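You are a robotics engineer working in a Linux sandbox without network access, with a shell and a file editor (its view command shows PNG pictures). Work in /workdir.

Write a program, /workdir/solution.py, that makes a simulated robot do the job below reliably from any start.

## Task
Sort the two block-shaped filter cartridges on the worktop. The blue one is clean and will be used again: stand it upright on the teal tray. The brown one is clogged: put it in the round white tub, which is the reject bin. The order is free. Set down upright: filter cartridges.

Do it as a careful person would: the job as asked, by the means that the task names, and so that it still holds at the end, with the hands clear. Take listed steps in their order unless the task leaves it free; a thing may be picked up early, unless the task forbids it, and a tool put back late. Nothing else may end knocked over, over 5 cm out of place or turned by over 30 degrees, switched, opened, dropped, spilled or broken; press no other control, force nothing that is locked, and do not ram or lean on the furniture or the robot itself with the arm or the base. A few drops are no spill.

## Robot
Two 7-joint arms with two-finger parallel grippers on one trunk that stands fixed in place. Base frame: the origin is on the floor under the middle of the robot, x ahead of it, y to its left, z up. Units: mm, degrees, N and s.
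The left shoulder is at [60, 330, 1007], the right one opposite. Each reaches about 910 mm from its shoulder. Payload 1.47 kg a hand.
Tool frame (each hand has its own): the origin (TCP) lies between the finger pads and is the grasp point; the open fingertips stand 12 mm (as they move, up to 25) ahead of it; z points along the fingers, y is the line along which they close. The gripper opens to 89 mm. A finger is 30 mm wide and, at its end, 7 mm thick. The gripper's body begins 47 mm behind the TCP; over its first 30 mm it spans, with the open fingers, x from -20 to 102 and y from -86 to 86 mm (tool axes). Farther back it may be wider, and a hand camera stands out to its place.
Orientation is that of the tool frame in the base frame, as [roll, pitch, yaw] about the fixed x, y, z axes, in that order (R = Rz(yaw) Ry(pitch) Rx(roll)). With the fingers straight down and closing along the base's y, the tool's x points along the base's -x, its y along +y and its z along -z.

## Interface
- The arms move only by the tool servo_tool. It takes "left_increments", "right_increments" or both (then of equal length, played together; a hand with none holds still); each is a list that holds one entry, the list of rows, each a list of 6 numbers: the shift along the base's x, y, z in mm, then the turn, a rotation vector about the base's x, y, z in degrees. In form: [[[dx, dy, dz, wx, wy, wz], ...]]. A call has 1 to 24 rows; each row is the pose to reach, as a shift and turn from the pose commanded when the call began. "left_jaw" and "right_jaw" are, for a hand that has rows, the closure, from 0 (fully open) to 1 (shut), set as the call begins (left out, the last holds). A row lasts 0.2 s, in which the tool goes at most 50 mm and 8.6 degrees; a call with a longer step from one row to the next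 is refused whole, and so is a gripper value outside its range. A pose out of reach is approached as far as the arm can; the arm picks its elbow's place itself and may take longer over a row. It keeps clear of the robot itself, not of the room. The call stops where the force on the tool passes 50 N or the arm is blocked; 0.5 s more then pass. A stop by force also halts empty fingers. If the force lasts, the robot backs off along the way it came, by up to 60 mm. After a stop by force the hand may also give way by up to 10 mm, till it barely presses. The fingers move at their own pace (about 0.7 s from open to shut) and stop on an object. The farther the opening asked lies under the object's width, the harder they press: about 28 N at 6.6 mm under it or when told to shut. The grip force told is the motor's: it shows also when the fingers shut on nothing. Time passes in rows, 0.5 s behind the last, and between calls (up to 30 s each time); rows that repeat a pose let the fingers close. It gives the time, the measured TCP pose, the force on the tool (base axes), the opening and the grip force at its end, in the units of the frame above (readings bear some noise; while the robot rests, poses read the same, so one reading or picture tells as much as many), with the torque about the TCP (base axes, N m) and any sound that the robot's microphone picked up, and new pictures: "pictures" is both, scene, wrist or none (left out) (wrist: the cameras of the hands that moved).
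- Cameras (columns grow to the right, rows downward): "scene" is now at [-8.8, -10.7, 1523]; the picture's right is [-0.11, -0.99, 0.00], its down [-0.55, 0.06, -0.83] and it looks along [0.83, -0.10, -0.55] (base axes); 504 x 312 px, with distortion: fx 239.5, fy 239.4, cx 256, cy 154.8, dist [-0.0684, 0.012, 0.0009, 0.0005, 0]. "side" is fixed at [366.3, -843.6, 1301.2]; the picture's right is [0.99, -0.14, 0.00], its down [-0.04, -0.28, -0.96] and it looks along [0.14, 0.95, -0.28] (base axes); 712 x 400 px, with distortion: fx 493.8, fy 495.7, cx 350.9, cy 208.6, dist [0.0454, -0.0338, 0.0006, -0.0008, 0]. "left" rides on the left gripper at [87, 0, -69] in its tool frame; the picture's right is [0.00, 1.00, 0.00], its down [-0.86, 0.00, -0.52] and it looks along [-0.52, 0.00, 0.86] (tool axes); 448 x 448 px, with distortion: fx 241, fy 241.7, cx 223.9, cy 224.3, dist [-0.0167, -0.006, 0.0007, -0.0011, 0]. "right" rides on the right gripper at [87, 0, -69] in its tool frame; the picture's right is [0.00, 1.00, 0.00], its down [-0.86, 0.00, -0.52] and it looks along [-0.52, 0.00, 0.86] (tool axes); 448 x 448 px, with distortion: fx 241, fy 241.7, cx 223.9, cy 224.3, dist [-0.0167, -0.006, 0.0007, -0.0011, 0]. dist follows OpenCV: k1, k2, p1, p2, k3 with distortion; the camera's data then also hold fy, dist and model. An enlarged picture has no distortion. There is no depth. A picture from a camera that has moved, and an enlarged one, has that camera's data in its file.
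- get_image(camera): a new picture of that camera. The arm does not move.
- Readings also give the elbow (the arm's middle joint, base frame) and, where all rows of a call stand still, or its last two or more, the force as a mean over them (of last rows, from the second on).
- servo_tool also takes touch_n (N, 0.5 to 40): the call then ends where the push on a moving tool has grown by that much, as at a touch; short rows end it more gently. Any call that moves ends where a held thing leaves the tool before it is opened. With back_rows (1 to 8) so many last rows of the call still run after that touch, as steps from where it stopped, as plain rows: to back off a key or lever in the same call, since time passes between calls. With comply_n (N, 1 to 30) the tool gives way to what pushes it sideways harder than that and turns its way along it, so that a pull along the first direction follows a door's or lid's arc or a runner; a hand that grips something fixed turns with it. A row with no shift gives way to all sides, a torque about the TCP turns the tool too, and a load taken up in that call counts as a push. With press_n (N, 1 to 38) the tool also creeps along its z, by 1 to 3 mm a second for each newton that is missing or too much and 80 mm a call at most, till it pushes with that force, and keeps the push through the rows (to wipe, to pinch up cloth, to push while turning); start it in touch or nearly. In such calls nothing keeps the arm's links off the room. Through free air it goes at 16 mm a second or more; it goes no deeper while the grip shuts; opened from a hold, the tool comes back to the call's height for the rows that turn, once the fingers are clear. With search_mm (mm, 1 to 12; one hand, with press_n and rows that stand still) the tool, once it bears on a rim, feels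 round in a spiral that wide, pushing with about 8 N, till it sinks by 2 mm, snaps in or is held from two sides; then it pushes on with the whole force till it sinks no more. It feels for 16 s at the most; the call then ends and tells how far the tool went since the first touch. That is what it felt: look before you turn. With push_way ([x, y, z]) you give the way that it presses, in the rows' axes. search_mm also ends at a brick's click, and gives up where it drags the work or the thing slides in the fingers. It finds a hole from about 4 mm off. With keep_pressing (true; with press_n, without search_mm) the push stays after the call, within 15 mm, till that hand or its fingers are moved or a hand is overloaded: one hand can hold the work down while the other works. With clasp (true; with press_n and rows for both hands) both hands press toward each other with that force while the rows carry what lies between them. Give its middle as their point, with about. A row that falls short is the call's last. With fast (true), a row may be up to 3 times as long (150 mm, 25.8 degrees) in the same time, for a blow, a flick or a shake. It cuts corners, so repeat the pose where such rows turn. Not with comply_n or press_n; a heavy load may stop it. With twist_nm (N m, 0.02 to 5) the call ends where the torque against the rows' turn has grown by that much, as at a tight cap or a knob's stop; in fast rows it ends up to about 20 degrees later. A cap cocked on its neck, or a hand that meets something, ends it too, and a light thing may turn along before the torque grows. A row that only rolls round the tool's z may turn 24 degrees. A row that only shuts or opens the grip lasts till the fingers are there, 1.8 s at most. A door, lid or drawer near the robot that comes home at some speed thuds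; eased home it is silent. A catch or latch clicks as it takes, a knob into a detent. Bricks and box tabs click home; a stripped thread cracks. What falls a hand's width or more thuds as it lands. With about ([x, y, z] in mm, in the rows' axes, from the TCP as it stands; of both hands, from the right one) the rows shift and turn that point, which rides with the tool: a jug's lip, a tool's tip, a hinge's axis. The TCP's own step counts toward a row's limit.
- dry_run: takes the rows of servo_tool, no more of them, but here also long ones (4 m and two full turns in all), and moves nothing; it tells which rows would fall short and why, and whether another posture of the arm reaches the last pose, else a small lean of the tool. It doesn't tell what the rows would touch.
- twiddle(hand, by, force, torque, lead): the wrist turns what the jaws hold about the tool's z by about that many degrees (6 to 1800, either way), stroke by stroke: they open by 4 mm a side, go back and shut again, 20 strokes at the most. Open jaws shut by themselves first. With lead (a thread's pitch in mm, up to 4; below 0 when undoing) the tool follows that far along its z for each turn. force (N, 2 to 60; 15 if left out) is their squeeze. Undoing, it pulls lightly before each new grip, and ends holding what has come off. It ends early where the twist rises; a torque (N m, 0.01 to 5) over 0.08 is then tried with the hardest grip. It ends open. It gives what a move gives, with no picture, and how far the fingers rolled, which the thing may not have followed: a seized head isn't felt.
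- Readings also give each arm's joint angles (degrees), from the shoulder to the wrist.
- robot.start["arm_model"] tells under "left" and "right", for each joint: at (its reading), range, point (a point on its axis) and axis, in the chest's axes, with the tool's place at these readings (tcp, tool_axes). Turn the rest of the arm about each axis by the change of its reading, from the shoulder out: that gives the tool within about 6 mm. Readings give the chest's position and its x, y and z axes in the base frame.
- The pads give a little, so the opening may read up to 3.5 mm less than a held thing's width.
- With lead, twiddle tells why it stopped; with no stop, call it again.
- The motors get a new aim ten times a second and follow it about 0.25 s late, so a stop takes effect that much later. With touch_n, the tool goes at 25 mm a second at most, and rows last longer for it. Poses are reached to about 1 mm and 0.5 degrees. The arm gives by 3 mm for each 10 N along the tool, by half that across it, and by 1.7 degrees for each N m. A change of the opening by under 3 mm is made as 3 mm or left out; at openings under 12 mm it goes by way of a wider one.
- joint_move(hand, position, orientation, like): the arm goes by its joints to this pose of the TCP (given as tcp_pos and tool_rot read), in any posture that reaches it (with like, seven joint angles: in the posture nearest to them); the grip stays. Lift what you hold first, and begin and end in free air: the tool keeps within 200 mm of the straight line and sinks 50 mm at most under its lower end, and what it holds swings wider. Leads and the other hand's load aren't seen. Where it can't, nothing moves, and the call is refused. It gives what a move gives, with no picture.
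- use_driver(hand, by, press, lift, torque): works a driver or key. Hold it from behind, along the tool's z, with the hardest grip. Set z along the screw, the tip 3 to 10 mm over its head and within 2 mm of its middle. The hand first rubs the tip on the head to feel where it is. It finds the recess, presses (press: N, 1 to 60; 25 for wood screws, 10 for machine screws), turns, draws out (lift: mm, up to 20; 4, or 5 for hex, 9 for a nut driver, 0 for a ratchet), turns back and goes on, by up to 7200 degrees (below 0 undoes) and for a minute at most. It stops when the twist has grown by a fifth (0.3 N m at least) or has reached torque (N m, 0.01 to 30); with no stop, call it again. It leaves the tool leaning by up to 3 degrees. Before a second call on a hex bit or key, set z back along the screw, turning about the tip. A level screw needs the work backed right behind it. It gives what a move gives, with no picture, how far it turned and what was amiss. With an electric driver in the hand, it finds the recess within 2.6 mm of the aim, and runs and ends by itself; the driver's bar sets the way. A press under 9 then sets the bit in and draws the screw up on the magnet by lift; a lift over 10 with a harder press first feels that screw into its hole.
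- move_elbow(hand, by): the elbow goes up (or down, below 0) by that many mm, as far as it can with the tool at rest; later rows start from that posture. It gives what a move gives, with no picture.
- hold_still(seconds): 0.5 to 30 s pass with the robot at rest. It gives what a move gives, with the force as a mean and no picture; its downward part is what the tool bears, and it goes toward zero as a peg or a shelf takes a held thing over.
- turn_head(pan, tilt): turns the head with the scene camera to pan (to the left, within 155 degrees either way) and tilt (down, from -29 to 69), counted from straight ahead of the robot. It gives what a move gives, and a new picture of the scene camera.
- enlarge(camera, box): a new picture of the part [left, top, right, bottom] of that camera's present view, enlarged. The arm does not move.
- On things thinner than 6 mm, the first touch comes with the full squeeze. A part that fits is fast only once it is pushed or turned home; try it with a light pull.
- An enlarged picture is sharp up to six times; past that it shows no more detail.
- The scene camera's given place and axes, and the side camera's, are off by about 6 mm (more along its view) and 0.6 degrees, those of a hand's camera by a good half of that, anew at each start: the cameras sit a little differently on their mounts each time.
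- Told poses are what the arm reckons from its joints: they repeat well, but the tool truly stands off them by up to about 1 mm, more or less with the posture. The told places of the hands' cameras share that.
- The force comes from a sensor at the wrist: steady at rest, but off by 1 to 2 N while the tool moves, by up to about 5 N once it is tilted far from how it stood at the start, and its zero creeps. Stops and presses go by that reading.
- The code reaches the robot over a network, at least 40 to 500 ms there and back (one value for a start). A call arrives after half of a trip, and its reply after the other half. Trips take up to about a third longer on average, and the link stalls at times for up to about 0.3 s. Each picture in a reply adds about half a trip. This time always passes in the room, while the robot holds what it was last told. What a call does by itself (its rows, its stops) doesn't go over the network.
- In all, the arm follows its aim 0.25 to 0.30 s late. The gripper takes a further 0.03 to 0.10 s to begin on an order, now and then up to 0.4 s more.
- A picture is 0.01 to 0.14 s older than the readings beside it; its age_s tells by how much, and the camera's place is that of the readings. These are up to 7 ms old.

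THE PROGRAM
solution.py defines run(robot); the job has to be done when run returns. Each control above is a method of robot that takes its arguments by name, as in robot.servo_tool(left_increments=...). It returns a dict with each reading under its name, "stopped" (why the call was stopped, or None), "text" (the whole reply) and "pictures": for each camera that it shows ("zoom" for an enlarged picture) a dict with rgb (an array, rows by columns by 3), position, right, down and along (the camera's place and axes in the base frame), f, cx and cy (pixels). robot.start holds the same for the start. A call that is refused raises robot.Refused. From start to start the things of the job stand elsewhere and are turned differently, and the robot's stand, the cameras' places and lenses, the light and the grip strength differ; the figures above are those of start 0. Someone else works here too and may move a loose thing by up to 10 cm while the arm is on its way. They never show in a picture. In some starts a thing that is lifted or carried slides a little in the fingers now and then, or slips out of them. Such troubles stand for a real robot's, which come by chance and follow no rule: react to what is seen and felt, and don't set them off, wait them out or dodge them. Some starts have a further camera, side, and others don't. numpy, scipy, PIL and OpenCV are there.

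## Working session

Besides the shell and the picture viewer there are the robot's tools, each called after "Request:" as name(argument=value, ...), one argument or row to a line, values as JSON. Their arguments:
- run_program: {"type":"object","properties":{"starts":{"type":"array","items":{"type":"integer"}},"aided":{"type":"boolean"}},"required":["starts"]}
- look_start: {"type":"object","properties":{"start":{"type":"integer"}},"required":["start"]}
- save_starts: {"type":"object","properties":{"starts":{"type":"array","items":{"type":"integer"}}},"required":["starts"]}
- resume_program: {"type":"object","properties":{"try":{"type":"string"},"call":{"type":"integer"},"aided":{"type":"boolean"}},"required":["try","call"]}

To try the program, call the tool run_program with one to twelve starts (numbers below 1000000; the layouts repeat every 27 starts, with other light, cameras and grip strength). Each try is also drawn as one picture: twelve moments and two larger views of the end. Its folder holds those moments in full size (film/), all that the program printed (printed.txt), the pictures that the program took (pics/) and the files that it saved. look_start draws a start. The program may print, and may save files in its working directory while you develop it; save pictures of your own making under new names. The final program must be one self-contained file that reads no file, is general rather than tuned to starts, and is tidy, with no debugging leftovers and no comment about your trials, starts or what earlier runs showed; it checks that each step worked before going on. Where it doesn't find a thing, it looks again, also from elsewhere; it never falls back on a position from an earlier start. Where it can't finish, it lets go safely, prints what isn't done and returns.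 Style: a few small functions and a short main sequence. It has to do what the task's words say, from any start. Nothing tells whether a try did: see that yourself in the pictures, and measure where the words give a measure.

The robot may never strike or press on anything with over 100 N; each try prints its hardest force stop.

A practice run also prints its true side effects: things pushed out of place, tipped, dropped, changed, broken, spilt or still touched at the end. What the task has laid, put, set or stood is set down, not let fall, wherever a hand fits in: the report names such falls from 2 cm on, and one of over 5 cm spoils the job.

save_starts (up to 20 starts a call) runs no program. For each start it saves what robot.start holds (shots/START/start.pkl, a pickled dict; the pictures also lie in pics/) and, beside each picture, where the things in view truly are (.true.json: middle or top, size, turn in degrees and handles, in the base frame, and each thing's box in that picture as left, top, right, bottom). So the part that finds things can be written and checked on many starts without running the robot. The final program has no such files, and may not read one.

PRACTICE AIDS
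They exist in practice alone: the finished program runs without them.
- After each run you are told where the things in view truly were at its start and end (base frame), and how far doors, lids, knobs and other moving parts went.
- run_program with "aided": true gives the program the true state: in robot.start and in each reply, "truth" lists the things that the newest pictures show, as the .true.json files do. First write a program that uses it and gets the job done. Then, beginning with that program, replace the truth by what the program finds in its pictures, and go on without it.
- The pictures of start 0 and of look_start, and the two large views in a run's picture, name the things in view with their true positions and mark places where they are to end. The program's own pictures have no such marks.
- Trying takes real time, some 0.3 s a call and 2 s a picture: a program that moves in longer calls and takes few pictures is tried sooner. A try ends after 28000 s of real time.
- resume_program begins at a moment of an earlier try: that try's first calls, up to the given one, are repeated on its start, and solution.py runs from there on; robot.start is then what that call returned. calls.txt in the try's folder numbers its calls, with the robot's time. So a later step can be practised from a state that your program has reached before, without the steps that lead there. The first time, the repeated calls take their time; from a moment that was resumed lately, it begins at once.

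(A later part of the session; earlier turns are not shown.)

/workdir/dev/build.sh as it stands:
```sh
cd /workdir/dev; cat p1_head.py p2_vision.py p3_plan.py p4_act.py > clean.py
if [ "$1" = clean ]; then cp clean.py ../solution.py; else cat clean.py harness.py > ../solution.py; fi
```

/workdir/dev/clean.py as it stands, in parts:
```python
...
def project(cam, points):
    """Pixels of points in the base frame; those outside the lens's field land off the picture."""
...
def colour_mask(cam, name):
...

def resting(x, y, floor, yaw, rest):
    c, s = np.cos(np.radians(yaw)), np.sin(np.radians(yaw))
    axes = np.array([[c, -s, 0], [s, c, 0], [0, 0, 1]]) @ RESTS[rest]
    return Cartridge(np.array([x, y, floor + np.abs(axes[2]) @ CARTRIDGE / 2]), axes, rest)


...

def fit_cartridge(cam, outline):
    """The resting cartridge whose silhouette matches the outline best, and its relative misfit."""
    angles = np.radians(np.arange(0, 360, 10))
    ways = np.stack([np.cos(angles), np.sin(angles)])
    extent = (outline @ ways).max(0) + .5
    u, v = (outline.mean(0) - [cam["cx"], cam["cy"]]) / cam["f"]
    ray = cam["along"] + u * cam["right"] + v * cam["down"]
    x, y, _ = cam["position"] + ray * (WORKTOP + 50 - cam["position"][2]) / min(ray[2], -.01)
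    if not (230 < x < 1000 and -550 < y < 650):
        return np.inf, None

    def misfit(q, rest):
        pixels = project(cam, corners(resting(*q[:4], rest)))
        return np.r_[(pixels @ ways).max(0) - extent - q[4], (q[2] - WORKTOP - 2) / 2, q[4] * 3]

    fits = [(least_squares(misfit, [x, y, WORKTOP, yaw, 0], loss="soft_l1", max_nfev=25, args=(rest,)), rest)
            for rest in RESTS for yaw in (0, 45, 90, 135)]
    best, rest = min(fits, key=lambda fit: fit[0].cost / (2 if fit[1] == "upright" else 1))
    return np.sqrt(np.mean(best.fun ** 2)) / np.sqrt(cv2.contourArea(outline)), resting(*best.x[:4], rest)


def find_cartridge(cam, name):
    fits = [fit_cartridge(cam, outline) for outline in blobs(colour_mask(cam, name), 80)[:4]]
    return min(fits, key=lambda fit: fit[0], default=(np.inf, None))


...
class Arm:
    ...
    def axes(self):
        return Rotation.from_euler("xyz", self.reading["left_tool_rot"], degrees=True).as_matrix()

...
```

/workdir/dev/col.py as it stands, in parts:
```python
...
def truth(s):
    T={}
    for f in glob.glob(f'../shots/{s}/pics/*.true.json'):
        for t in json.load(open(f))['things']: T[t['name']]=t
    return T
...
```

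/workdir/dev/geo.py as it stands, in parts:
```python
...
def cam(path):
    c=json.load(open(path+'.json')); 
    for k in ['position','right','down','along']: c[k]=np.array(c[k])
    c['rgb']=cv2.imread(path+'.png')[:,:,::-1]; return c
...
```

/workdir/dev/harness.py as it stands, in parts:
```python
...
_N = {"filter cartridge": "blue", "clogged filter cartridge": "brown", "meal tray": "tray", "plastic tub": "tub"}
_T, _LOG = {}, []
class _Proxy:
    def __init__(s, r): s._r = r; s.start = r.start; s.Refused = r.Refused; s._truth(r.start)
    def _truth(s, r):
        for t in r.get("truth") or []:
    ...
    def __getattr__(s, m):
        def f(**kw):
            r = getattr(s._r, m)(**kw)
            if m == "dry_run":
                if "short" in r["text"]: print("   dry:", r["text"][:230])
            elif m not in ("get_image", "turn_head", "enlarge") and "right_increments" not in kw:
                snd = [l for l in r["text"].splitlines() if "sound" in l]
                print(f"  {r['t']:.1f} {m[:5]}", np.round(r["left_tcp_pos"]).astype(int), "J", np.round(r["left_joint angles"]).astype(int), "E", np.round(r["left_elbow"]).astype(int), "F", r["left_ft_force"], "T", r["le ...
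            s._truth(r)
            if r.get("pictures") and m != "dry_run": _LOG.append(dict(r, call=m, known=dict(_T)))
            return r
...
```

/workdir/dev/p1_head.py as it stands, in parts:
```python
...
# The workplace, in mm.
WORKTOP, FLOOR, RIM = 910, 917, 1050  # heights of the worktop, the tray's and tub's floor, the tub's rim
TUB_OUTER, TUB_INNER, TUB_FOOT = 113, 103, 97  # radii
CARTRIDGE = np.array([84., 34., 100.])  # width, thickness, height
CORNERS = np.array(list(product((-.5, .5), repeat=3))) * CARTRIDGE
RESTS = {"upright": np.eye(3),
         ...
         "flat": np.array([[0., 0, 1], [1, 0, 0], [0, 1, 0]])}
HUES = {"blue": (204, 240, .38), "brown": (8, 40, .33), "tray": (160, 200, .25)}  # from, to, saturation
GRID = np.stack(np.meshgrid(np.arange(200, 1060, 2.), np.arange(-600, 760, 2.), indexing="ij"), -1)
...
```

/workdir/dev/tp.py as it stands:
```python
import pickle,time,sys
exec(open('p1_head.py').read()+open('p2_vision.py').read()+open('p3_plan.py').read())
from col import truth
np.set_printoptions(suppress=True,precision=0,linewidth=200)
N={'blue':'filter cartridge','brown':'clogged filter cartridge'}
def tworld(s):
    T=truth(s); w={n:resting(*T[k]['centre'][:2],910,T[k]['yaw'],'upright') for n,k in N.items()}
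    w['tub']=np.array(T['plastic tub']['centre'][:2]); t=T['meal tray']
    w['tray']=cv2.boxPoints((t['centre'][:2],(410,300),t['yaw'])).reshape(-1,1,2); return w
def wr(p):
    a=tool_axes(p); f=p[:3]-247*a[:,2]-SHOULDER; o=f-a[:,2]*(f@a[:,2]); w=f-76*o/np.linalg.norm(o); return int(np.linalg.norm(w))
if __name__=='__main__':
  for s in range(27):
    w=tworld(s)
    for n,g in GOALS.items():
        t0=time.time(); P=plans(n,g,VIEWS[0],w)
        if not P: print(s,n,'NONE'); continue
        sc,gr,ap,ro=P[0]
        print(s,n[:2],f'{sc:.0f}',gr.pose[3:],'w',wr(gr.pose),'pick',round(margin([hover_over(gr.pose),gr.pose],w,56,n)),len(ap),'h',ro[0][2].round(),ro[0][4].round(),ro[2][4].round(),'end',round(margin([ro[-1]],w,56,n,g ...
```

View /workdir/dev/a.png

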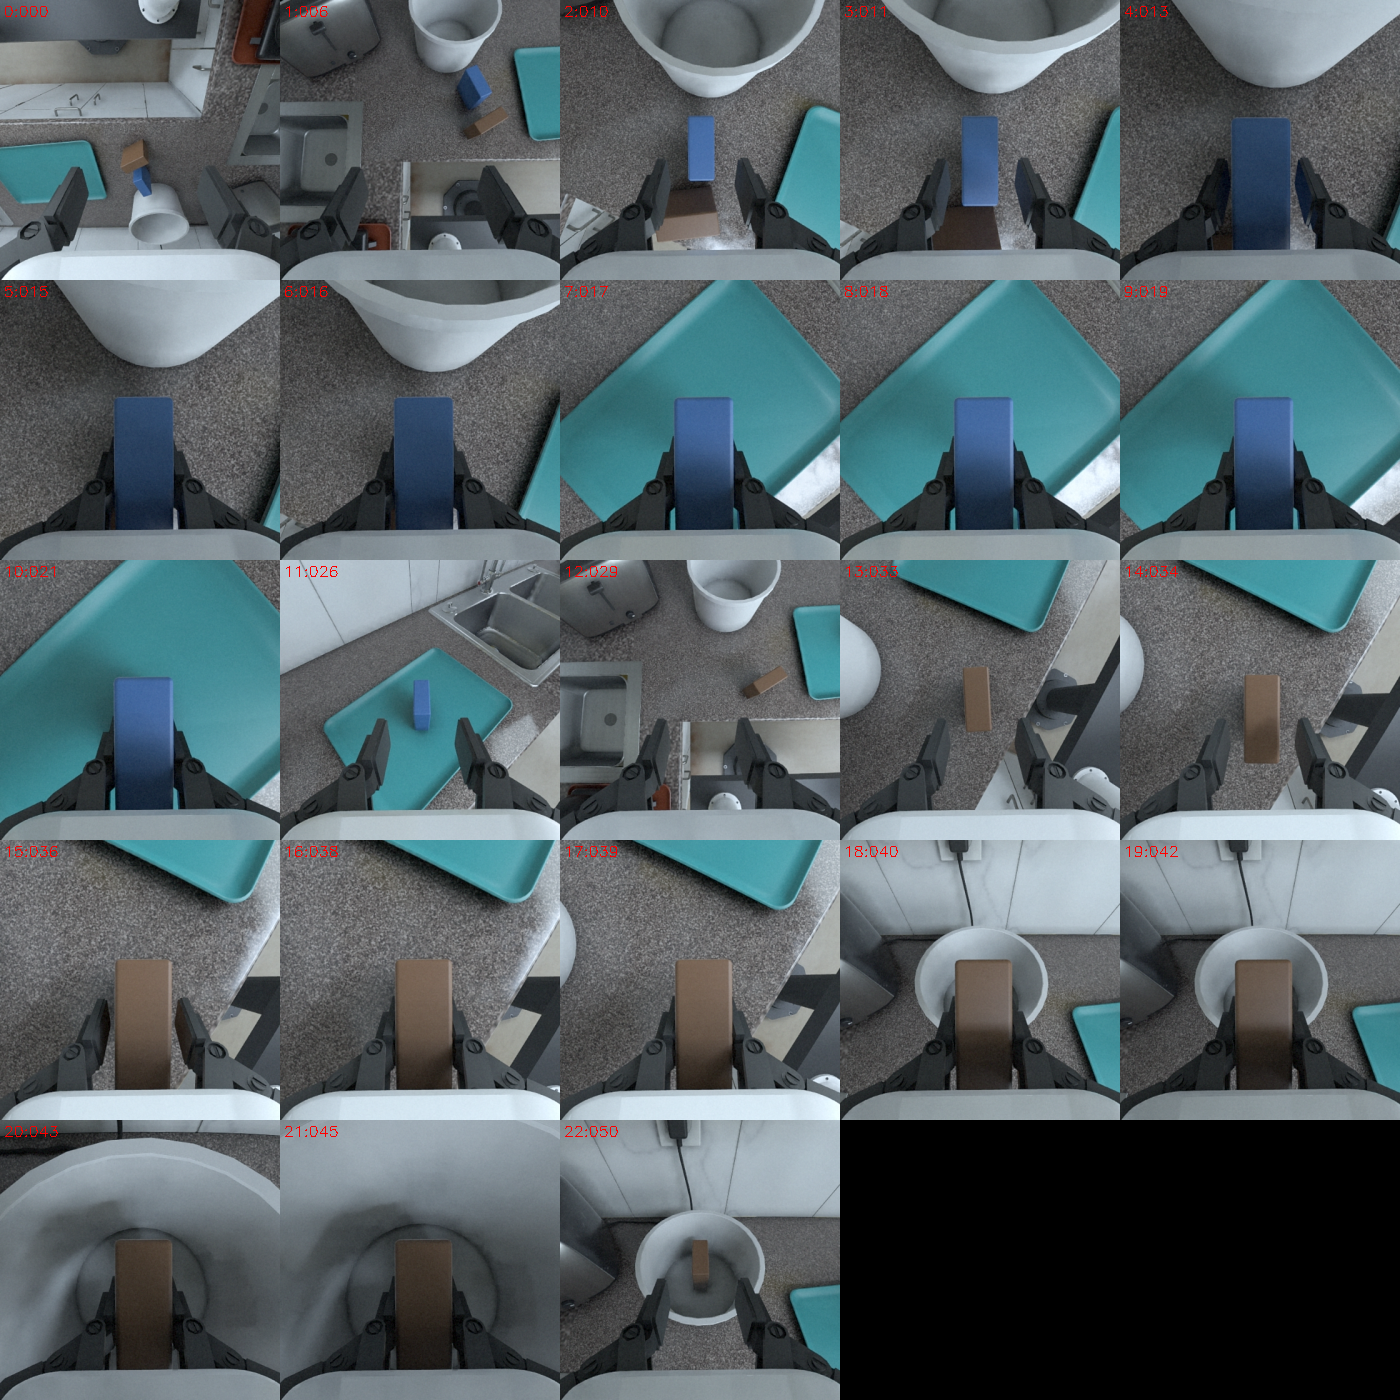

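```bash
cd /workdir/dev; cat > mk.py <<'E'
import pickle,sys
exec(open('clean.py').read())
log=pickle.load(open('../runs/005_start0/log.pkl','rb'))
L=[r for r in log if 'left' in r['pictures']]
out=[]
for i,n,box in [(21,'brown',(170,170,280,280)),(12,'brown',(160,160,290,290)),(10,'blue',(170,170,290,290)),(17,'brown',(110,170,350,410))]:
    c=L[i]['pictures']['left']; m=colour_mask(c,n); l,t,r,b=box
    rgb=cv2.GaussianBlur(c['rgb'].astype(np.float32),(0,0),.8)/np.float32([.91,1.01,1.08]); hsv=cv2.cvtColor(rgb,cv2.COLOR_RGB2HSV)
    im=(255*(c['rgb'][:,:,::-1]/255.)**.6).astype(np.uint8)
    tiles=[im,np.dstack([np.clip(hsv[...,1]*400,0,255).astype(np.uint8)]*3),np.dstack([m*255]*3)]
    out.append(np.vstack([cv2.resize(x[t:b,l:r],(240,240),interpolation=cv2.INTER_NEAREST) for x in tiles]))
    if i==21: print(hsv[190:275:6,224].round(2))
cv2.imwrite('a.png',np.hstack(out))
E
python3 mk.py
```

```text
[[5.0600e+00 3.0000e-02 9.3730e+01]
 [2.3460e+01 4.9000e-01 6.5400e+01]
 [2.5080e+01 5.0000e-01 6.4770e+01]
 [2.6090e+01 4.9000e-01 6.6030e+01]
 [2.3810e+01 4.9000e-01 6.5900e+01]
 [2.2840e+01 4.8000e-01 6.4550e+01]
 [2.2840e+01 4.9000e-01 6.4220e+01]
 [2.1630e+01 4.8000e-01 6.6170e+01]
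 [2.3280e+01 4.8000e-01 6.5160e+01]
 [2.1850e+01 4.8000e-01 6.4810e+01]
 [2.3250e+01 4.2000e-01 5.8930e+01]
 [2.4010e+01 4.3000e-01 4.9010e+01]
 [2.3210e+01 2.1000e-01 2.8360e+01]
 [5.1550e+01 1.0000e-01 2.2460e+01]
 [3.2287e+02 2.0000e-02 2.2120e+01]]
```

View /workdir/dev/a.png

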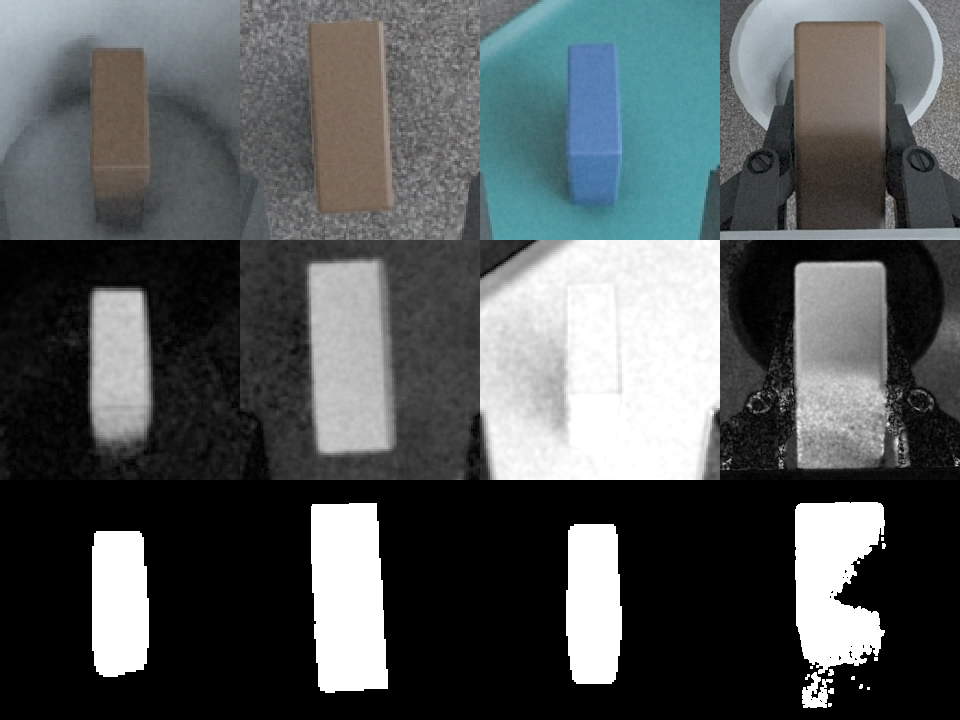

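```bash
cd /workdir/dev; python3 - <<'E'
s=open('p2_vision.py').read()
a=s.index('def fit_cartridge'); b=s.index('def find_cartridge')
s=s[:a]+'''def outline_misfit(cam, cartridge, extent):
    """By how many pixels an outline's extents along WAYS differ from the cartridge's silhouette.

    Faces seen at a grazing angle lose their colour, so they may be missing from the outline.
    """
    points = cartridge.centre + CORNERS * (1 - 2 * BEVEL / CARTRIDGE) @ cartridge.axes.T
    sight = (cam["position"] - points) @ cartridge.axes
    sure = (sight * np.sign(CORNERS)).max(1) > .45 * np.linalg.norm(sight, axis=1)
    rounding = BEVEL * cam["f"] / np.maximum((points - cam["position"]) @ cam["along"], 1)
    reach = project(cam, points) @ WAYS + rounding[:, None]
    return extent - np.clip(extent, reach[sure | ~sure.any()].max(0), reach.max(0))


def fit_cartridge(cam, outline):
    """The misfit, relative to its size, and the resting cartridge that matches an outline best."""
    extent = (outline @ WAYS).max(0)
    u, v = (outline.mean(0) - [cam["cx"], cam["cy"]]) / cam["f"]
    ray = cam["along"] + u * cam["right"] + v * cam["down"]
    x, y, _ = cam["position"] + ray * (WORKTOP + 60 - cam["position"][2]) / min(ray[2], -.01)
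    if not (230 < x < 1000 and -550 < y < 650):
        return np.inf, None

    def misfit(q, rest):
        return np.r_[outline_misfit(cam, resting(*q[:3], rest), extent + q[3]), 4 * q[3]]

    fits = [(least_squares(misfit, [x, y, yaw, 0], loss="soft_l1", max_nfev=30, args=(rest,)), rest)
            for rest in RESTS for yaw in (0, 45, 90, 135)]
    best, rest = min(fits, key=lambda fit: fit[0].cost if fit[1] == "upright" else 2 * fit[0].cost + 5)
    return np.sqrt(np.mean(best.fun ** 2) / cv2.contourArea(outline)), resting(*best.x[:3], rest)


'''+s[b:]
s=s.replace('def resting(x, y, floor, yaw, rest)','def resting(x, y, yaw, rest)').replace('[x, y, floor + np.abs','[x, y, WORKTOP + np.abs')
open('p2_vision.py','w').write(s)
s=open('p1_head.py').read()
s=s.replace('910, 917, 1050','910, 914.5, 1050').replace('(8, 40, .33)','(8, 40, .27)')
s=s.replace('CORNERS =','BEVEL = 2.5\nCORNERS =',1)
s=s.replace('GRID =','WAYS = np.stack([np.cos(np.arange(36) * np.pi / 18), np.sin(np.arange(36) * np.pi / 18)])\nGRID =',1)
open('p1_head.py','w').write(s)
s=open('harness.py').read()
s=s.replace('_T, _LOG = {}, []','''_T, _LOG = {}, []
import builtins as _b
def print(*a, **k):
    with open("trace.txt", "a") as f: _b.print(*a, file=f)''')
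s=s.replace('_LOG.append(dict(r, call=m, known=dict(_T)))','_LOG.append(dict(r, call=m, known=dict(_T), now=[_N.get(t["name"]) for t in r.get("truth") or []]))')
open('harness.py','w').write(s)
s=open('tp.py').read().replace("[:2],910,T[k]","[:2],T[k]"); open('tp.py','w').write(s)
E
sh build.sh; cat > tv.py <<'E'
import pickle,time,sys
exec(open('clean.py').read())
from col import truth
N={'blue':'filter cartridge','brown':'clogged filter cartridge'}
for cn in ['scene','left']:
  E=[]
  for s in range(0,40):
    d=pickle.load(open(f'../shots/{s}/start.pkl','rb')); T=truth(s); c=d['pictures'][cn]
    for n in N:
        m,b=find_cartridge(c,n); t=T[N[n]]
        if b is None: print(s,cn,n,'none'); continue
        yaw=(np.degrees(np.arctan2(b.axes[0,1],-b.axes[1,1]))-t["yaw"]+90)%180-90; e=b.centre-t['centre']
        if m>.025 or b.rest!='upright' or abs(yaw)>8 or np.linalg.norm(e)>25: print(s,cn,n,f'{m:.3f}',b.rest,e.round(),round(yaw))
        else: E.append([m,*e[:2],yaw])
  print(cn,len(E),np.mean(E,0).round(3),np.std(E,0).round(3))
E
python3 tv.py
```

```text
0 scene blue 0.329 upright [30. 23.  0.] -42
0 scene brown 0.018 upright [-6.  9.  0.] -9
2 scene blue 0.029 upright [-0.  6.  0.] -2
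3 scene blue 0.028 upright [ 6. -6.  0.] -1
3 scene brown 0.026 upright [  8. -10.   0.] -1
6 scene blue 0.026 upright [ 1. -2.  0.] 0
13 scene blue 0.026 upright [-4.  0.  0.] -1
14 scene blue 0.011 upright [20. 20.  0.] -2
18 scene blue 0.029 upright [-5. -8.  0.] 0
22 scene blue 0.030 upright [3. 7. 0.] -3
22 scene brown 0.041 upright [-3.  9.  0.] 4
23 scene blue 0.026 upright [  6. -14.   0.] 1
23 scene brown 0.027 upright [  6. -16.   0.] -4
25 scene brown 0.034 upright [-3. -9.  0.] 4
27 scene blue 0.326 upright [38. 19.  0.] 48
27 scene brown 0.015 upright [2. 1. 0.] -9
29 scene blue 0.030 upright [-8. -4.  0.] -1
30 scene blue 0.028 upright [9. 2. 0.] -1
31 scene blue 0.037 upright [-3. -6.  0.] 2
scene 61 [ 0.016  0.973  1.559 -0.485] [4.000e-03 7.697e+00 6.182e+00 1.716e+00]
0 left blue 0.114 upright [11.  5.  0.] 11
2 left blue 0.026 upright [-6. -0.  0.] -1
12 left brown 0.044 upright [-5.  6.  0.] 2
13 left blue 0.115 upright [-17. -20.   0.] 20
17 left brown 0.041 upright [ 8. -3.  0.] -4
21 left blue 0.094 upright [-3.  2.  0.] -7
22 left blue 0.025 upright [2. 0. 0.] -2
25 left blue none
25 left brown none
27 left blue 0.123 upright [11.  6.  0.] 10
31 left blue 0.058 upright [-7.  5.  0.] 1
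31 left brown 0.026 upright [-1.  5.  0.] 0
39 left brown 0.032 upright [-0. -0.  0.] 1
left 67 [ 0.012 -1.4    0.014 -0.077] [0.005 3.177 3.895 1.204]
```

Request:
run_program(
  starts=[1,3,4,5,6,7,8,9],
  aided=true,
)

```text
start 1: the program ran to its end; ended at 88 s after 44 calls; force stops 0; side effects: none; picture: runs/006_start1/film.png
truly, at the start (base frame, mm): filter cartridge middle [475.0, 478.0, 960.0], turned 57.0 degrees; meal tray middle [661.0, -27.0, 920.0], turned 26.0 degrees; clogged filter cartridge middle [507.0, 303.0, 960.0], turned -39.0 degrees; plastic tub middle [700.0, 440.0, 980.0], turned -6.0 degrees
truly, at the end (base frame, mm): filter cartridge middle [675.0, -18.0, 965.0], turned -29.0 degrees; meal tray middle [661.0, -27.0, 920.0], turned 26.0 degrees; clogged filter cartridge middle [711.0, 447.0, 964.0], turned 10.0 degrees; plastic tub middle [700.0, 440.0, 980.0], turned -6.0 degrees
truly, parts that move: toaster browning dial turns from 0 (shut) to 250 (open) degrees: 100 at the start, 100 to 100 on the way, 100 at the end; toaster cancel button slides from 0 (shut) to 2 (open) mm: -0 at the start, -0 to -0 on the way, -0 at the end; toaster lever slides from 0 (shut) to 76 (open) mm: -0 at the start, -0 to -0 on the way, -0 at the end; coffee maker power switch turns from 0 (shut) to 50 (open) degrees: -0 at the start, -0 to -0 on the way, -0 at the end; crockery cupboard cutlery drawer slides from 0 (shut) to 440 (open) mm: 0 at the start, 0 to 0 on the way, 0 at the end

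start 3: the program ran to its end; ended at 84 s after 44 calls; force stops 0; side effects: none; picture: runs/006_start3/film.png
truly, at the start (base frame, mm): filter cartridge middle [405.0, 167.0, 960.0], turned 15.0 degrees; meal tray middle [463.0, -154.0, 920.0], turned 84.0 degrees; clogged filter cartridge middle [552.0, 334.0, 960.0], turned 57.0 degrees; plastic tub middle [752.0, 234.0, 980.0], turned -60.0 degrees
truly, at the end (base frame, mm): filter cartridge middle [472.0, -161.0, 965.0], turned -50.0 degrees; meal tray middle [463.0, -154.0, 920.0], turned 84.0 degrees; clogged filter cartridge middle [777.0, 227.0, 964.0], turned -8.0 degrees; plastic tub middle [752.0, 234.0, 980.0], turned -60.0 degrees; two-handled beaker middle [601.0, 616.0, 1416.0], turned -45.0 degrees
truly, parts that move: crockery cupboard cutlery drawer slides from 0 (shut) to 440 (open) mm: 0 at the start, 0 to 0 on the way, 0 at the end; toaster browning dial turns from 0 (shut) to 250 (open) degrees: 100 at the start, 100 to 100 on the way, 100 at the end

start 4: the program crashed; ended at 94 s after 40 calls; force stops 0; side effects: spent cartridge is still touched; picture: runs/006_start4/film.png
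truly, at the start (base frame, mm): filter cartridge middle [553.0, 415.0, 960.0], turned 145.0 degrees; meal tray middle [734.0, 54.0, 920.0], turned 1.0 degrees; clogged filter cartridge middle [388.0, 199.0, 960.0], turned 140.0 degrees; plastic tub middle [720.0, 393.0, 980.0], turned 0.0 degrees; two-handled beaker middle [651.0, 616.0, 1416.0], turned -45.0 degrees; coffee maker lid middle [92.0, 718.0, 1152.0], turned to -0.0 degrees (shut 0.0, open 88.0); mug middle [290.0, 858.0, 1399.0], turned 68.0 degrees
truly, at the end (base frame, mm): filter cartridge middle [746.0, 56.0, 965.0], turned 158.0 degrees; meal tray middle [734.0, 54.0, 920.0], turned 1.0 degrees; clogged filter cartridge middle [639.0, 379.0, 1105.0], turned -175.0 degrees; plastic tub middle [754.0, 407.0, 980.0], turned -5.0 degrees; toaster plug middle [949.0, 425.0, 1165.0], turned -90.0 degrees; two-handled beaker middle [651.0, 616.0, 1416.0], turned -45.0 degrees; toaster browning dial middle [666.0, 678.0, 948.0], turned to 100.0 degrees (shut 0.0, open 250.0); toaster cord middle [924.0, 557.0, 954.0]; toaster lever middle [760.0, 762.0, 1033.0], slid to -0.0 (shut 0.0, open 76.0)
truly, parts that move: coffee maker lid turns from 0 (shut) to 88 (open) degrees: -0 at the start, -0 to -0 on the way, -0 at the end; coffee maker power switch turns from 0 (shut) to 50 (open) degrees: -0 at the start, -0 to -0 on the way, -0 at the end; toaster browning dial turns from 0 (shut) to 250 (open) degrees: 100 at the start, 100 to 100 on the way, 100 at the end; toaster cancel button slides from 0 (shut) to 2 (open) mm: -0 at the start, -0 to -0 on the way, -0 at the end; toaster lever slides from 0 (shut) to 76 (open) mm: -0 at the start, -0 to -0 on the way, -0 at the end; crockery cupboard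 cutlery drawer slides from 0 (shut) to 440 (open) mm: 0 at the start, 0 to 0 on the way, 0 at the end
Traceback (most recent call last):
  File "solution.py", line 552, in run
    try: _run(_Proxy(robot))
         ~~~~^^^^^^^^^^^^^^^
  File "solution.py", line 497, in run
    put(arm, world, name, goal, grasp)
    ~~~^^^^^^^^^^^^^^^^^^^^^^^^^^^^^^^
  File "solution.py", line 477, in put
    route = deliveries(grasp, arm.pose, name, goal, world)[0][1]
            ~~~~~~~~~~~~~~~~~~~~~~~~~~~~~~~~~~~~~~~~~~~~~~^^^
IndexError: list index out of range

start 5: the program ran to its end; ended at 105 s after 47 calls; force stops 0; side effects: none; picture: runs/006_start5/film.png
truly, at the start (base frame, mm): filter cartridge middle [393.0, 361.0, 960.0], turned -56.0 degrees; meal tray middle [622.0, -134.0, 920.0], turned 19.0 degrees; clogged filter cartridge middle [521.0, 380.0, 960.0], turned 73.0 degrees; plastic tub middle [721.0, 298.0, 980.0], turned 58.0 degrees
truly, at the end (base frame, mm): filter cartridge middle [620.0, -139.0, 965.0], turned 140.0 degrees; meal tray middle [622.0, -134.0, 920.0], turned 19.0 degrees; clogged filter cartridge middle [745.0, 292.0, 964.0], turned -3.0 degrees; plastic tub middle [721.0, 298.0, 980.0], turned 58.0 degrees; two-handled beaker middle [651.0, 616.0, 1416.0], turned -45.0 degrees; coffee maker lid middle [90.0, 731.0, 1154.0], turned to -0.0 degrees (shut 0.0, open 88.0); two-handled beaker middle [705.0, 671.0, 1416.0], turned -45.0 degrees
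truly, parts that move: coffee maker lid turns from 0 (shut) to 88 (open) degrees: -0 at the start, -0 to -0 on the way, -0 at the end; coffee maker power switch turns from 0 (shut) to 50 (open) degrees: -0 at the start, -0 to -0 on the way, -0 at the end; toaster browning dial turns from 0 (shut) to 250 (open) degrees: 100 at the start, 100 to 100 on the way, 100 at the end; crockery cupboard cutlery drawer slides from 0 (shut) to 440 (open) mm: 0 at the start, 0 to 0 on the way, 0 at the end; toaster cancel button slides from 0 (shut) to 2 (open) mm: -0 at the start, -0 to -0 on the way, -0 at the end

start 6: the program ran to its end; ended at 100 s after 52 calls; force stops 0; side effects: none; picture: runs/006_start6/film.png
truly, at the start (base frame, mm): filter cartridge middle [537.0, 326.0, 960.0], turned 129.0 degrees; meal tray middle [650.0, -226.0, 922.0], turned 90.0 degrees; clogged filter cartridge middle [517.0, 208.0, 960.0], turned -83.0 degrees; plastic tub middle [774.0, 199.0, 980.0], turned -18.0 degrees
truly, at the end (base frame, mm): filter cartridge middle [649.0, -229.0, 967.0], turned 136.0 degrees; meal tray middle [650.0, -226.0, 922.0], turned 90.0 degrees; clogged filter cartridge middle [517.0, 208.0, 960.0], turned -83.0 degrees; plastic tub middle [774.0, 199.0, 980.0], turned -18.0 degrees; two-handled beaker middle [651.0, 566.0, 1416.0], turned -45.0 degrees; coffee maker lid middle [97.0, 671.0, 1152.0], turned to -0.0 degrees (shut 0.0, open 88.0); coffee maker power switch middle [133.0, 557.0, 926.0], turned to -0.0 degrees (shut 0.0, open 50.0); coffee carafe middle [118.0, 637.0, 1003.0], turned 1.0 degrees; mug middle [185.0, 808.0, 1399.0], turned 68.0 degrees
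truly, parts that move: coffee maker lid turns from 0 (shut) to 88 (open) degrees: -0 at the start, -0 to -0 on the way, -0 at the end; coffee maker power switch turns from 0 (shut) to 50 (open) degrees: -0 at the start, -0 to -0 on the way, -0 at the end; toaster browning dial turns from 0 (shut) to 250 (open) degrees: 100 at the start, 100 to 100 on the way, 100 at the end; toaster cancel button slides from 0 (shut) to 2 (open) mm: -0 at the start, -0 to -0 on the way, -0 at the end; toaster lever slides from 0 (shut) to 76 (open) mm: -0 at the start, -0 to -0 on the way, -0 at the end; crockery cupboard cutlery drawer slides from 0 (shut) to 440 (open) mm: 0 at the start, 0 to 0 on the way, 0 at the end

start 7: the program crashed; ended at 66 s after 33 calls; force stops 0; side effects: brewer lid is still touched; picture: runs/006_start7/film.png
truly, at the start (base frame, mm): filter cartridge middle [429.0, 420.0, 960.0], turned -88.0 degrees; meal tray middle [627.0, -203.0, 920.0], turned 178.0 degrees; clogged filter cartridge middle [413.0, 251.0, 960.0], turned 3.0 degrees; plastic tub middle [709.0, 187.0, 980.0], turned 141.0 degrees
truly, at the end (base frame, mm): filter cartridge middle [627.0, -202.0, 965.0], turned 137.0 degrees; meal tray middle [627.0, -203.0, 920.0], turned 178.0 degrees; clogged filter cartridge middle [413.0, 251.0, 960.0], turned 3.0 degrees; plastic tub middle [709.0, 187.0, 980.0], turned 141.0 degrees
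truly, parts that move: coffee maker lid turns from 0 (shut) to 88 (open) degrees: -0 at the start, -0 to -0 on the way, -0 at the end; coffee maker power switch turns from 0 (shut) to 50 (open) degrees: -0 at the start, -0 to -0 on the way, -0 at the end; toaster browning dial turns from 0 (shut) to 250 (open) degrees: 100 at the start, 100 to 100 on the way, 100 at the end; toaster cancel button slides from 0 (shut) to 2 (open) mm: -0 at the start, -0 to -0 on the way, -0 at the end; toaster lever slides from 0 (shut) to 76 (open) mm: -0 at the start, -0 to -0 on the way, -0 at the end; crockery cupboard cutlery drawer slides from 0 (shut) to 440 (open) mm: 0 at the start, 0 to 0 on the way, 0 at the end
Traceback (most recent call last):
  File "solution.py", line 552, in run
    try: _run(_Proxy(robot))
         ~~~~^^^^^^^^^^^^^^^
  File "solution.py", line 505, in run
    travel(arm, world, VIEWS[0])
    ~~~~~~^^^^^^^^^^^^^^^^^^^^^^
  File "solution.py", line 429, in travel
    arm.go(free_route(arm.pose, pose, world, arm.opening)[1])
    ~~~~~~^^^^^^^^^^^^^^^^^^^^^^^^^^^^^^^^^^^^^^^^^^^^^^^^^^^
  File "solution.py", line 394, in go
    raise Trouble(stopped or "the hand fell short")
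<run_path>.Trouble: stopped in row 2 (left hand): the arm was blocked (forearm on something outside); the commanded pose is now the measured one

start 8: the program ran to its end; ended at 83 s after 48 calls; force stops 0; side effects: spent cartridge was dropped, not set down; clogged filter cartridge was let fall 7 cm into its place; picture: runs/006_start8/film.png
truly, at the start (base frame, mm): filter cartridge middle [343.0, 483.0, 960.0], turned -143.0 degrees; meal tray middle [677.0, -171.0, 922.0], turned -92.0 degrees; clogged filter cartridge middle [511.0, 308.0, 960.0], turned -109.0 degrees; plastic tub middle [715.0, 449.0, 980.0], turned 87.0 degrees
truly, at the end (base frame, mm): filter cartridge middle [647.0, -143.0, 966.0], turned 141.0 degrees; meal tray middle [677.0, -171.0, 922.0], turned -92.0 degrees; clogged filter cartridge middle [457.0, 306.0, 927.0], turned -68.0 degrees; plastic tub middle [715.0, 449.0, 980.0], turned 87.0 degrees; two-handled beaker middle [601.0, 616.0, 1416.0], turned -45.0 degrees
truly, parts that move: toaster browning dial turns from 0 (shut) to 250 (open) degrees: 100 at the start, 100 to 100 on the way, 100 at the end; crockery cupboard cutlery drawer slides from 0 (shut) to 440 (open) mm: 0 at the start, 0 to 0 on the way, 0 at the end; coffee maker power switch turns from 0 (shut) to 50 (open) degrees: -0 at the start, -0 to -0 on the way, -0 at the end; coffee maker lid turns from 0 (shut) to 88 (open) degrees: -0 at the start, -0 to -0 on the way, -0 at the end; toaster cancel button slides from 0 (shut) to 2 (open) mm: -0 at the start, -0 to -0 on the way, -0 at the end

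start 9: the program crashed; ended at 36 s after 17 calls; force stops 0; side effects: filter cartridge is still touched; picture: runs/006_start9/film.png
truly, at the start (base frame, mm): filter cartridge middle [398.0, 291.0, 960.0], turned -3.0 degrees; meal tray middle [642.0, -243.0, 922.0], turned -78.0 degrees; clogged filter cartridge middle [412.0, 114.0, 960.0], turned -92.0 degrees; plastic tub middle [726.0, 361.0, 980.0], turned 118.0 degrees
truly, at the end (base frame, mm): filter cartridge middle [584.0, -204.0, 1097.0], turned -46.0 degrees; meal tray middle [642.0, -243.0, 922.0], turned -78.0 degrees; clogged filter cartridge middle [412.0, 114.0, 960.0], turned -92.0 degrees; plastic tub middle [726.0, 361.0, 980.0], turned 118.0 degrees; crockery cupboard cutlery drawer middle [592.0, -25.0, 749.0], slid to 0.0 (shut 0.0, open 440.0)
truly, parts that move: coffee maker lid turns from 0 (shut) to 88 (open) degrees: -0 at the start, -0 to -0 on the way, -0 at the end; coffee maker power switch turns from 0 (shut) to 50 (open) degrees: -0 at the start, -0 to -0 on the way, -0 at the end; toaster browning dial turns from 0 (shut) to 250 (open) degrees: 100 at the start, 100 to 100 on the way, 100 at the end; crockery cupboard cutlery drawer slides from 0 (shut) to 440 (open) mm: 0 at the start, 0 to 0 on the way, 0 at the end
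Traceback (most recent call last):
  File "solution.py", line 552, in run
    try: _run(_Proxy(robot))
         ~~~~^^^^^^^^^^^^^^^
  File "solution.py", line 497, in run
    put(arm, world, name, goal, grasp)
    ~~~^^^^^^^^^^^^^^^^^^^^^^^^^^^^^^^
  File "solution.py", line 477, in put
    route = deliveries(grasp, arm.pose, name, goal, world)[0][1]
            ~~~~~~~~~~~~~~~~~~~~~~~~~~~~~~~~~~~~~~~~~~~~~~^^^
IndexError: list index out of range
```

```bash
cd /workdir/runs; f(){ echo "== $1"; sed -e 's/ T \[[^]]*\]//' -e 's/; the commanded.*//' -e 's/servo //' 006_start$1/trace.txt | cut -c1-210 | sed -n "$2"; }; f 8 '/TRUTH blue/,$p' | tail -32; f 4 p | tail -12; f 7 p | tail -14; f 6 p | tail -22 | head -12; grep -h -A1 -B2 blocked 006_start5/trace.txt | sed -e 's/ T \[[^]]*\]//' | cut -c1-200
```

```text
== 8
      TRUTH blue ([339.0, 479.0, 996.0], -142.0, 0)
  53.8 [ 500  176 1045] J [-17 -24  36 132   8  44  15] E [  -7  278 1292] F [0.2, -0.1, -0.5] o 34.1 28.3 
      TRUTH blue ([506.0, 176.0, 1010.0], -180.0, 0)
  58.2 [ 666 -122 1045] J [ 16  47  42  52 -35  64  13] E [ 282  227 1177] F [0.1, 0.1, -0.7] o 34.1 28.3 
      TRUTH blue ([671.0, -126.0, 996.0], 143.0, 3)
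   look  tray [ 1. -2.]
  60.0 [ 642 -138 1018] J [ 14  46  45  61 -38  60  16] E [ 280  236 1184] F [-0.4, 0.1, -0.6] o 34.1 27.9 
      TRUTH blue ([648.0, -143.0, 969.0], 141.0, 2)
  61.5 [ 642 -138 1018] J [ 14  46  45  62 -37  59  16] E [ 280  238 1185] F [-0.2, -0.1, 0.4] o 34.1 28.0 stopped in row 4 (left hand): the force on the tool changed by as much as was asked
      TRUTH blue ([648.0, -143.0, 968.0], 141.0, 3)
  64.0 [ 643 -139 1017] J [ 14  46  45  62 -37  59  16] E [ 280  237 1184] F [0.0, -0.1, 0.0] o 55.9 0.0 
      TRUTH blue ([647.0, -143.0, 966.0], 141.0, 0)
  65.9 [ 642 -140 1096] J [ 22  48  43  42 -36  73  11] E [ 272  205 1174] F [-0.7, -0.2, -0.3] o 55.9 0.1 
  68.7 [ 542  -57 1170] J [-19 -10  58 119  34   8 -27] E [  52  280 1300] F [0.1, 0.0, -0.3] o 55.9 0.0 
   look  blue upright [ 2.3 -1.3 -6. ] 0
  73.0 [ 380  420 1250] J [-29 -49   1 124  19  71 -28] E [-102  239 1240] F [-0.2, -0.5, -0.3] o 55.9 0.1 
   look  brown flat [3.5 2.2 0. ] 68 tub [-3.  1.] tray [ 25.2 -15.9]
no way
  76.4 [ 380  420 1250] J [-29 -49   1 124  19  71 -28] E [-102  239 1240] F [-0.2, -0.2, -0.3] o 55.9 0.0 
  77.2 [ 380  420 1250] J [-29 -49   1 124  19  71 -28] E [-102  239 1240] F [-0.3, -0.1, -0.4] o 55.9 0.1 
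  78.0 [ 380  421 1250] J [-29 -48   1 124  19  71 -28] E [-101  240 1241] F [-0.3, 0.0, -0.4] o 55.9 0.1 
   look  brown flat [3.5 1.8 0. ] 68 tub [-3.  1.] tray [ 25.1 -16. ]
no way
  81.3 [ 380  421 1250] J [-29 -48   1 124  19  71 -28] E [-101  240 1241] F [-0.4, 0.0, -0.4] o 55.9 0.1 
  82.2 [ 380  421 1250] J [-29 -48   1 124  19  71 -28] E [-101  240 1241] F [-0.2, 0.0, -0.3] o 55.9 0.0 
  83.0 [ 379  420 1250] J [-29 -48   1 123  19  72 -28] E [-100  241 1242] F [-0.2, 0.0, -0.2] o 55.9 0.0 
  73.5 [ 387  199 1095] J [ 26 -31   9 129 -20  77  81] E [ -39  368 1285] F [0.5, 0.2, 0.2] o 56.1 0.0 
  77.0 [ 373  215 1095] J [ 53 -54 -25 142 -19  65  -2] E [ -49  512 1216] F [0.9, 0.4, -0.2] o 56.1 0.0 
   look [tub MISSING] brown upright [-1.6  0.7  0. ] -0
  80.2 [ 376  209 1045] J [ 52 -55 -28 150 -22  57  -2] E [ -50  513 1214] F [0.3, -0.1, 0.1] o 56.1 0.0 
  83.4 [380 205 995] J [ 51 -52 -31 157 -24  47  -2] E [ -47  505 1223] F [0.5, 0.3, 0.1] o 56.1 0.0 
  85.5 [380 204 996] J [ 51 -52 -31 157 -24  47  -2] E [ -47  505 1223] F [0.3, 0.0, -0.1] o 34.1 27.6 
  87.7 [ 377  208 1030] J [ 52 -54 -29 152 -23  54  -2] E [ -49  512 1215] F [0.6, -0.1, 0.4] o 34.1 18.1 
      TRUTH brown ([386.0, 200.0, 960.0], 139.0, 0)
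  92.9 [ 599  377 1162] J [ 31 -24 -35 130 -38  17  28] E [   8  396 1292] F [0.0, -0.1, 1.8] o 34.1 27.4 
      TRUTH brown ([640.0, 379.0, 1106.0], -175.0, 25)
      TRUTH tub ([752.0, 407.0, 980.0], -5.0, 0)
   look  tub [-1. -5.]
   look  blue upright [ 0.5 -0.1 -5. ] -0
  53.1 [ 464   86 1199] J [-94  46 143 130 -60  48  44] E [  79  513 1241] F [-0.4, 0.0, -0.2] o 56.0 0.1 stopped in row 7 (left hand): the arm was blocked (forearm on something outside)
stopped in row 7 (left hand): the arm was blocked (forearm on something outside)
  54.6 [ 464   86 1199] J [-94  46 143 130 -60  48  44] E [  79  513 1241] F [-0.1, 0.1, -0.1] o 56.0 0.0 
  55.4 [ 464   86 1199] J [-94  46 143 130 -60  47  45] E [  79  515 1240] F [-0.1, 0.2, 0.1] o 56.0 0.1 
  57.3 [ 451  108 1203] J [-102   47  149  132  -54   49   41] E [  50  515 1240] F [0.3, 0.2, -0.2] o 56.0 0.1 stopped in row 3 (left hand): the arm was blocked (forearm on something outside)
stopped in row 3 (left hand): the arm was blocked (forearm on something outside)
  58.8 [ 451  108 1202] J [-102   47  148  132  -54   49   41] E [  50  515 1240] F [-0.1, 0.1, 0.0] o 56.0 0.0 
  59.6 [ 451  108 1203] J [-101   47  148  132  -54   48   41] E [  51  517 1238] F [0.0, 0.4, 0.1] o 56.0 0.1 
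  61.5 [ 444  119 1213] J [-102   48  150  130  -53   53   40] E [  47  520 1235] F [-0.1, 0.3, -0.2] o 56.0 0.0 stopped in row 3 (left hand): the arm was blocked (forearm on something outside)
stopped in row 3 (left hand): the arm was blocked (forearm on something outside)
  62.9 [ 444  119 1214] J [-102   48  150  130  -53   53   40] E [  47  521 1235] F [-0.2, 0.1, -0.1] o 56.0 0.0 
  63.8 [ 444  118 1213] J [-102   49  150  131  -52   52   41] E [  47  522 1234] F [0.1, 0.2, -0.1] o 56.0 0.1 
  65.6 [ 439  123 1223] J [-101   49  152  129  -51   56   40] E [  47  522 1234] F [-0.1, 0.0, -0.1] o 56.0 0.1 stopped in row 2 (left hand): the arm was blocked (forearm on something outside)
   look  tray [ 0. -5.]
  67.6 [ 642 -223 1019] J [ 54  45 -17  61  17  38  -8] E [ 216  145 1180] F [0.5, 0.4, -0.7] o 34.1 22.8 
      TRUTH blue ([649.0, -229.0, 973.0], 136.0, 1)
  70.0 [ 642 -224 1014] J [ 53  45 -16  62  17  37  -8] E [ 216  144 1180] F [0.2, 0.5, 1.0] o 34.1 22.9 stopped in row 7 (left hand): the force on the tool changed by as much as was asked
      TRUTH blue ([649.0, -229.0, 967.0], 136.0, 0)
  71.9 [ 642 -223 1014] J [ 53  45 -16  62  18  36  -9] E [ 216  145 1180] F [0.3, 0.5, -0.4] o 55.9 0.0 
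  73.9 [ 642 -223 1096] J [ 51  47 -17  45  15  52  -5] E [ 228  146 1171] F [0.5, 0.4, 0.3] o 55.9 0.1 
  75.7 [ 548 -134 1170] J [ 64   5 -20 109   8   6  -6] E [ 109  270 1294] F [0.5, 0.6, -0.1] o 55.9 0.1 
   look  blue upright [ 1.2 -4.6 -7. ] -0
  80.1 [ 382  415 1249] J [ 35 -59 -23 123 -30  76  13] E [-113  478 1199] F [1.1, 0.5, 0.9] o 55.9 0.1 
   look  tub [-2. -3.] brown upright [0.1 1.2 0. ] 2 tray [ 3. 10.]
  85.6 [ 387  408 1244] J [ 33 -58 -23 123 -27  74   9] E [-114  467 1205] F [0.7, 1.0, 1.1] o 55.9 0.0 stopped in row 3 (left hand): the arm was blocked (forearm on something outside)
  53.9 servo [ 508  -45 1170] J [-97  16 136 125 -41   8  32] E [  91  377 1299] F [0.5, 0.0, -0.1] o 56.0 0.0 
   look  blue upright [-5.9 -0.9 -5. ] -1
  57.0 servo [ 431  224 1213] J [-120   56  156  134  -43   58   32] E [ -29  530 1209] F [0.3, 0.0, 0.0] o 56.0 0.1 stopped in row 10 (left hand): the arm was blocked (forearm on something outside); 
stopped in row 10 (left hand): the arm was blocked (forearm on something outside); the commanded pose is now the measured one
  58.5 servo [ 431  224 1214] J [-120   56  156  134  -43   58   32] E [ -29  530 1209] F [0.2, 0.0, 0.1] o 56.0 0.0 
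```

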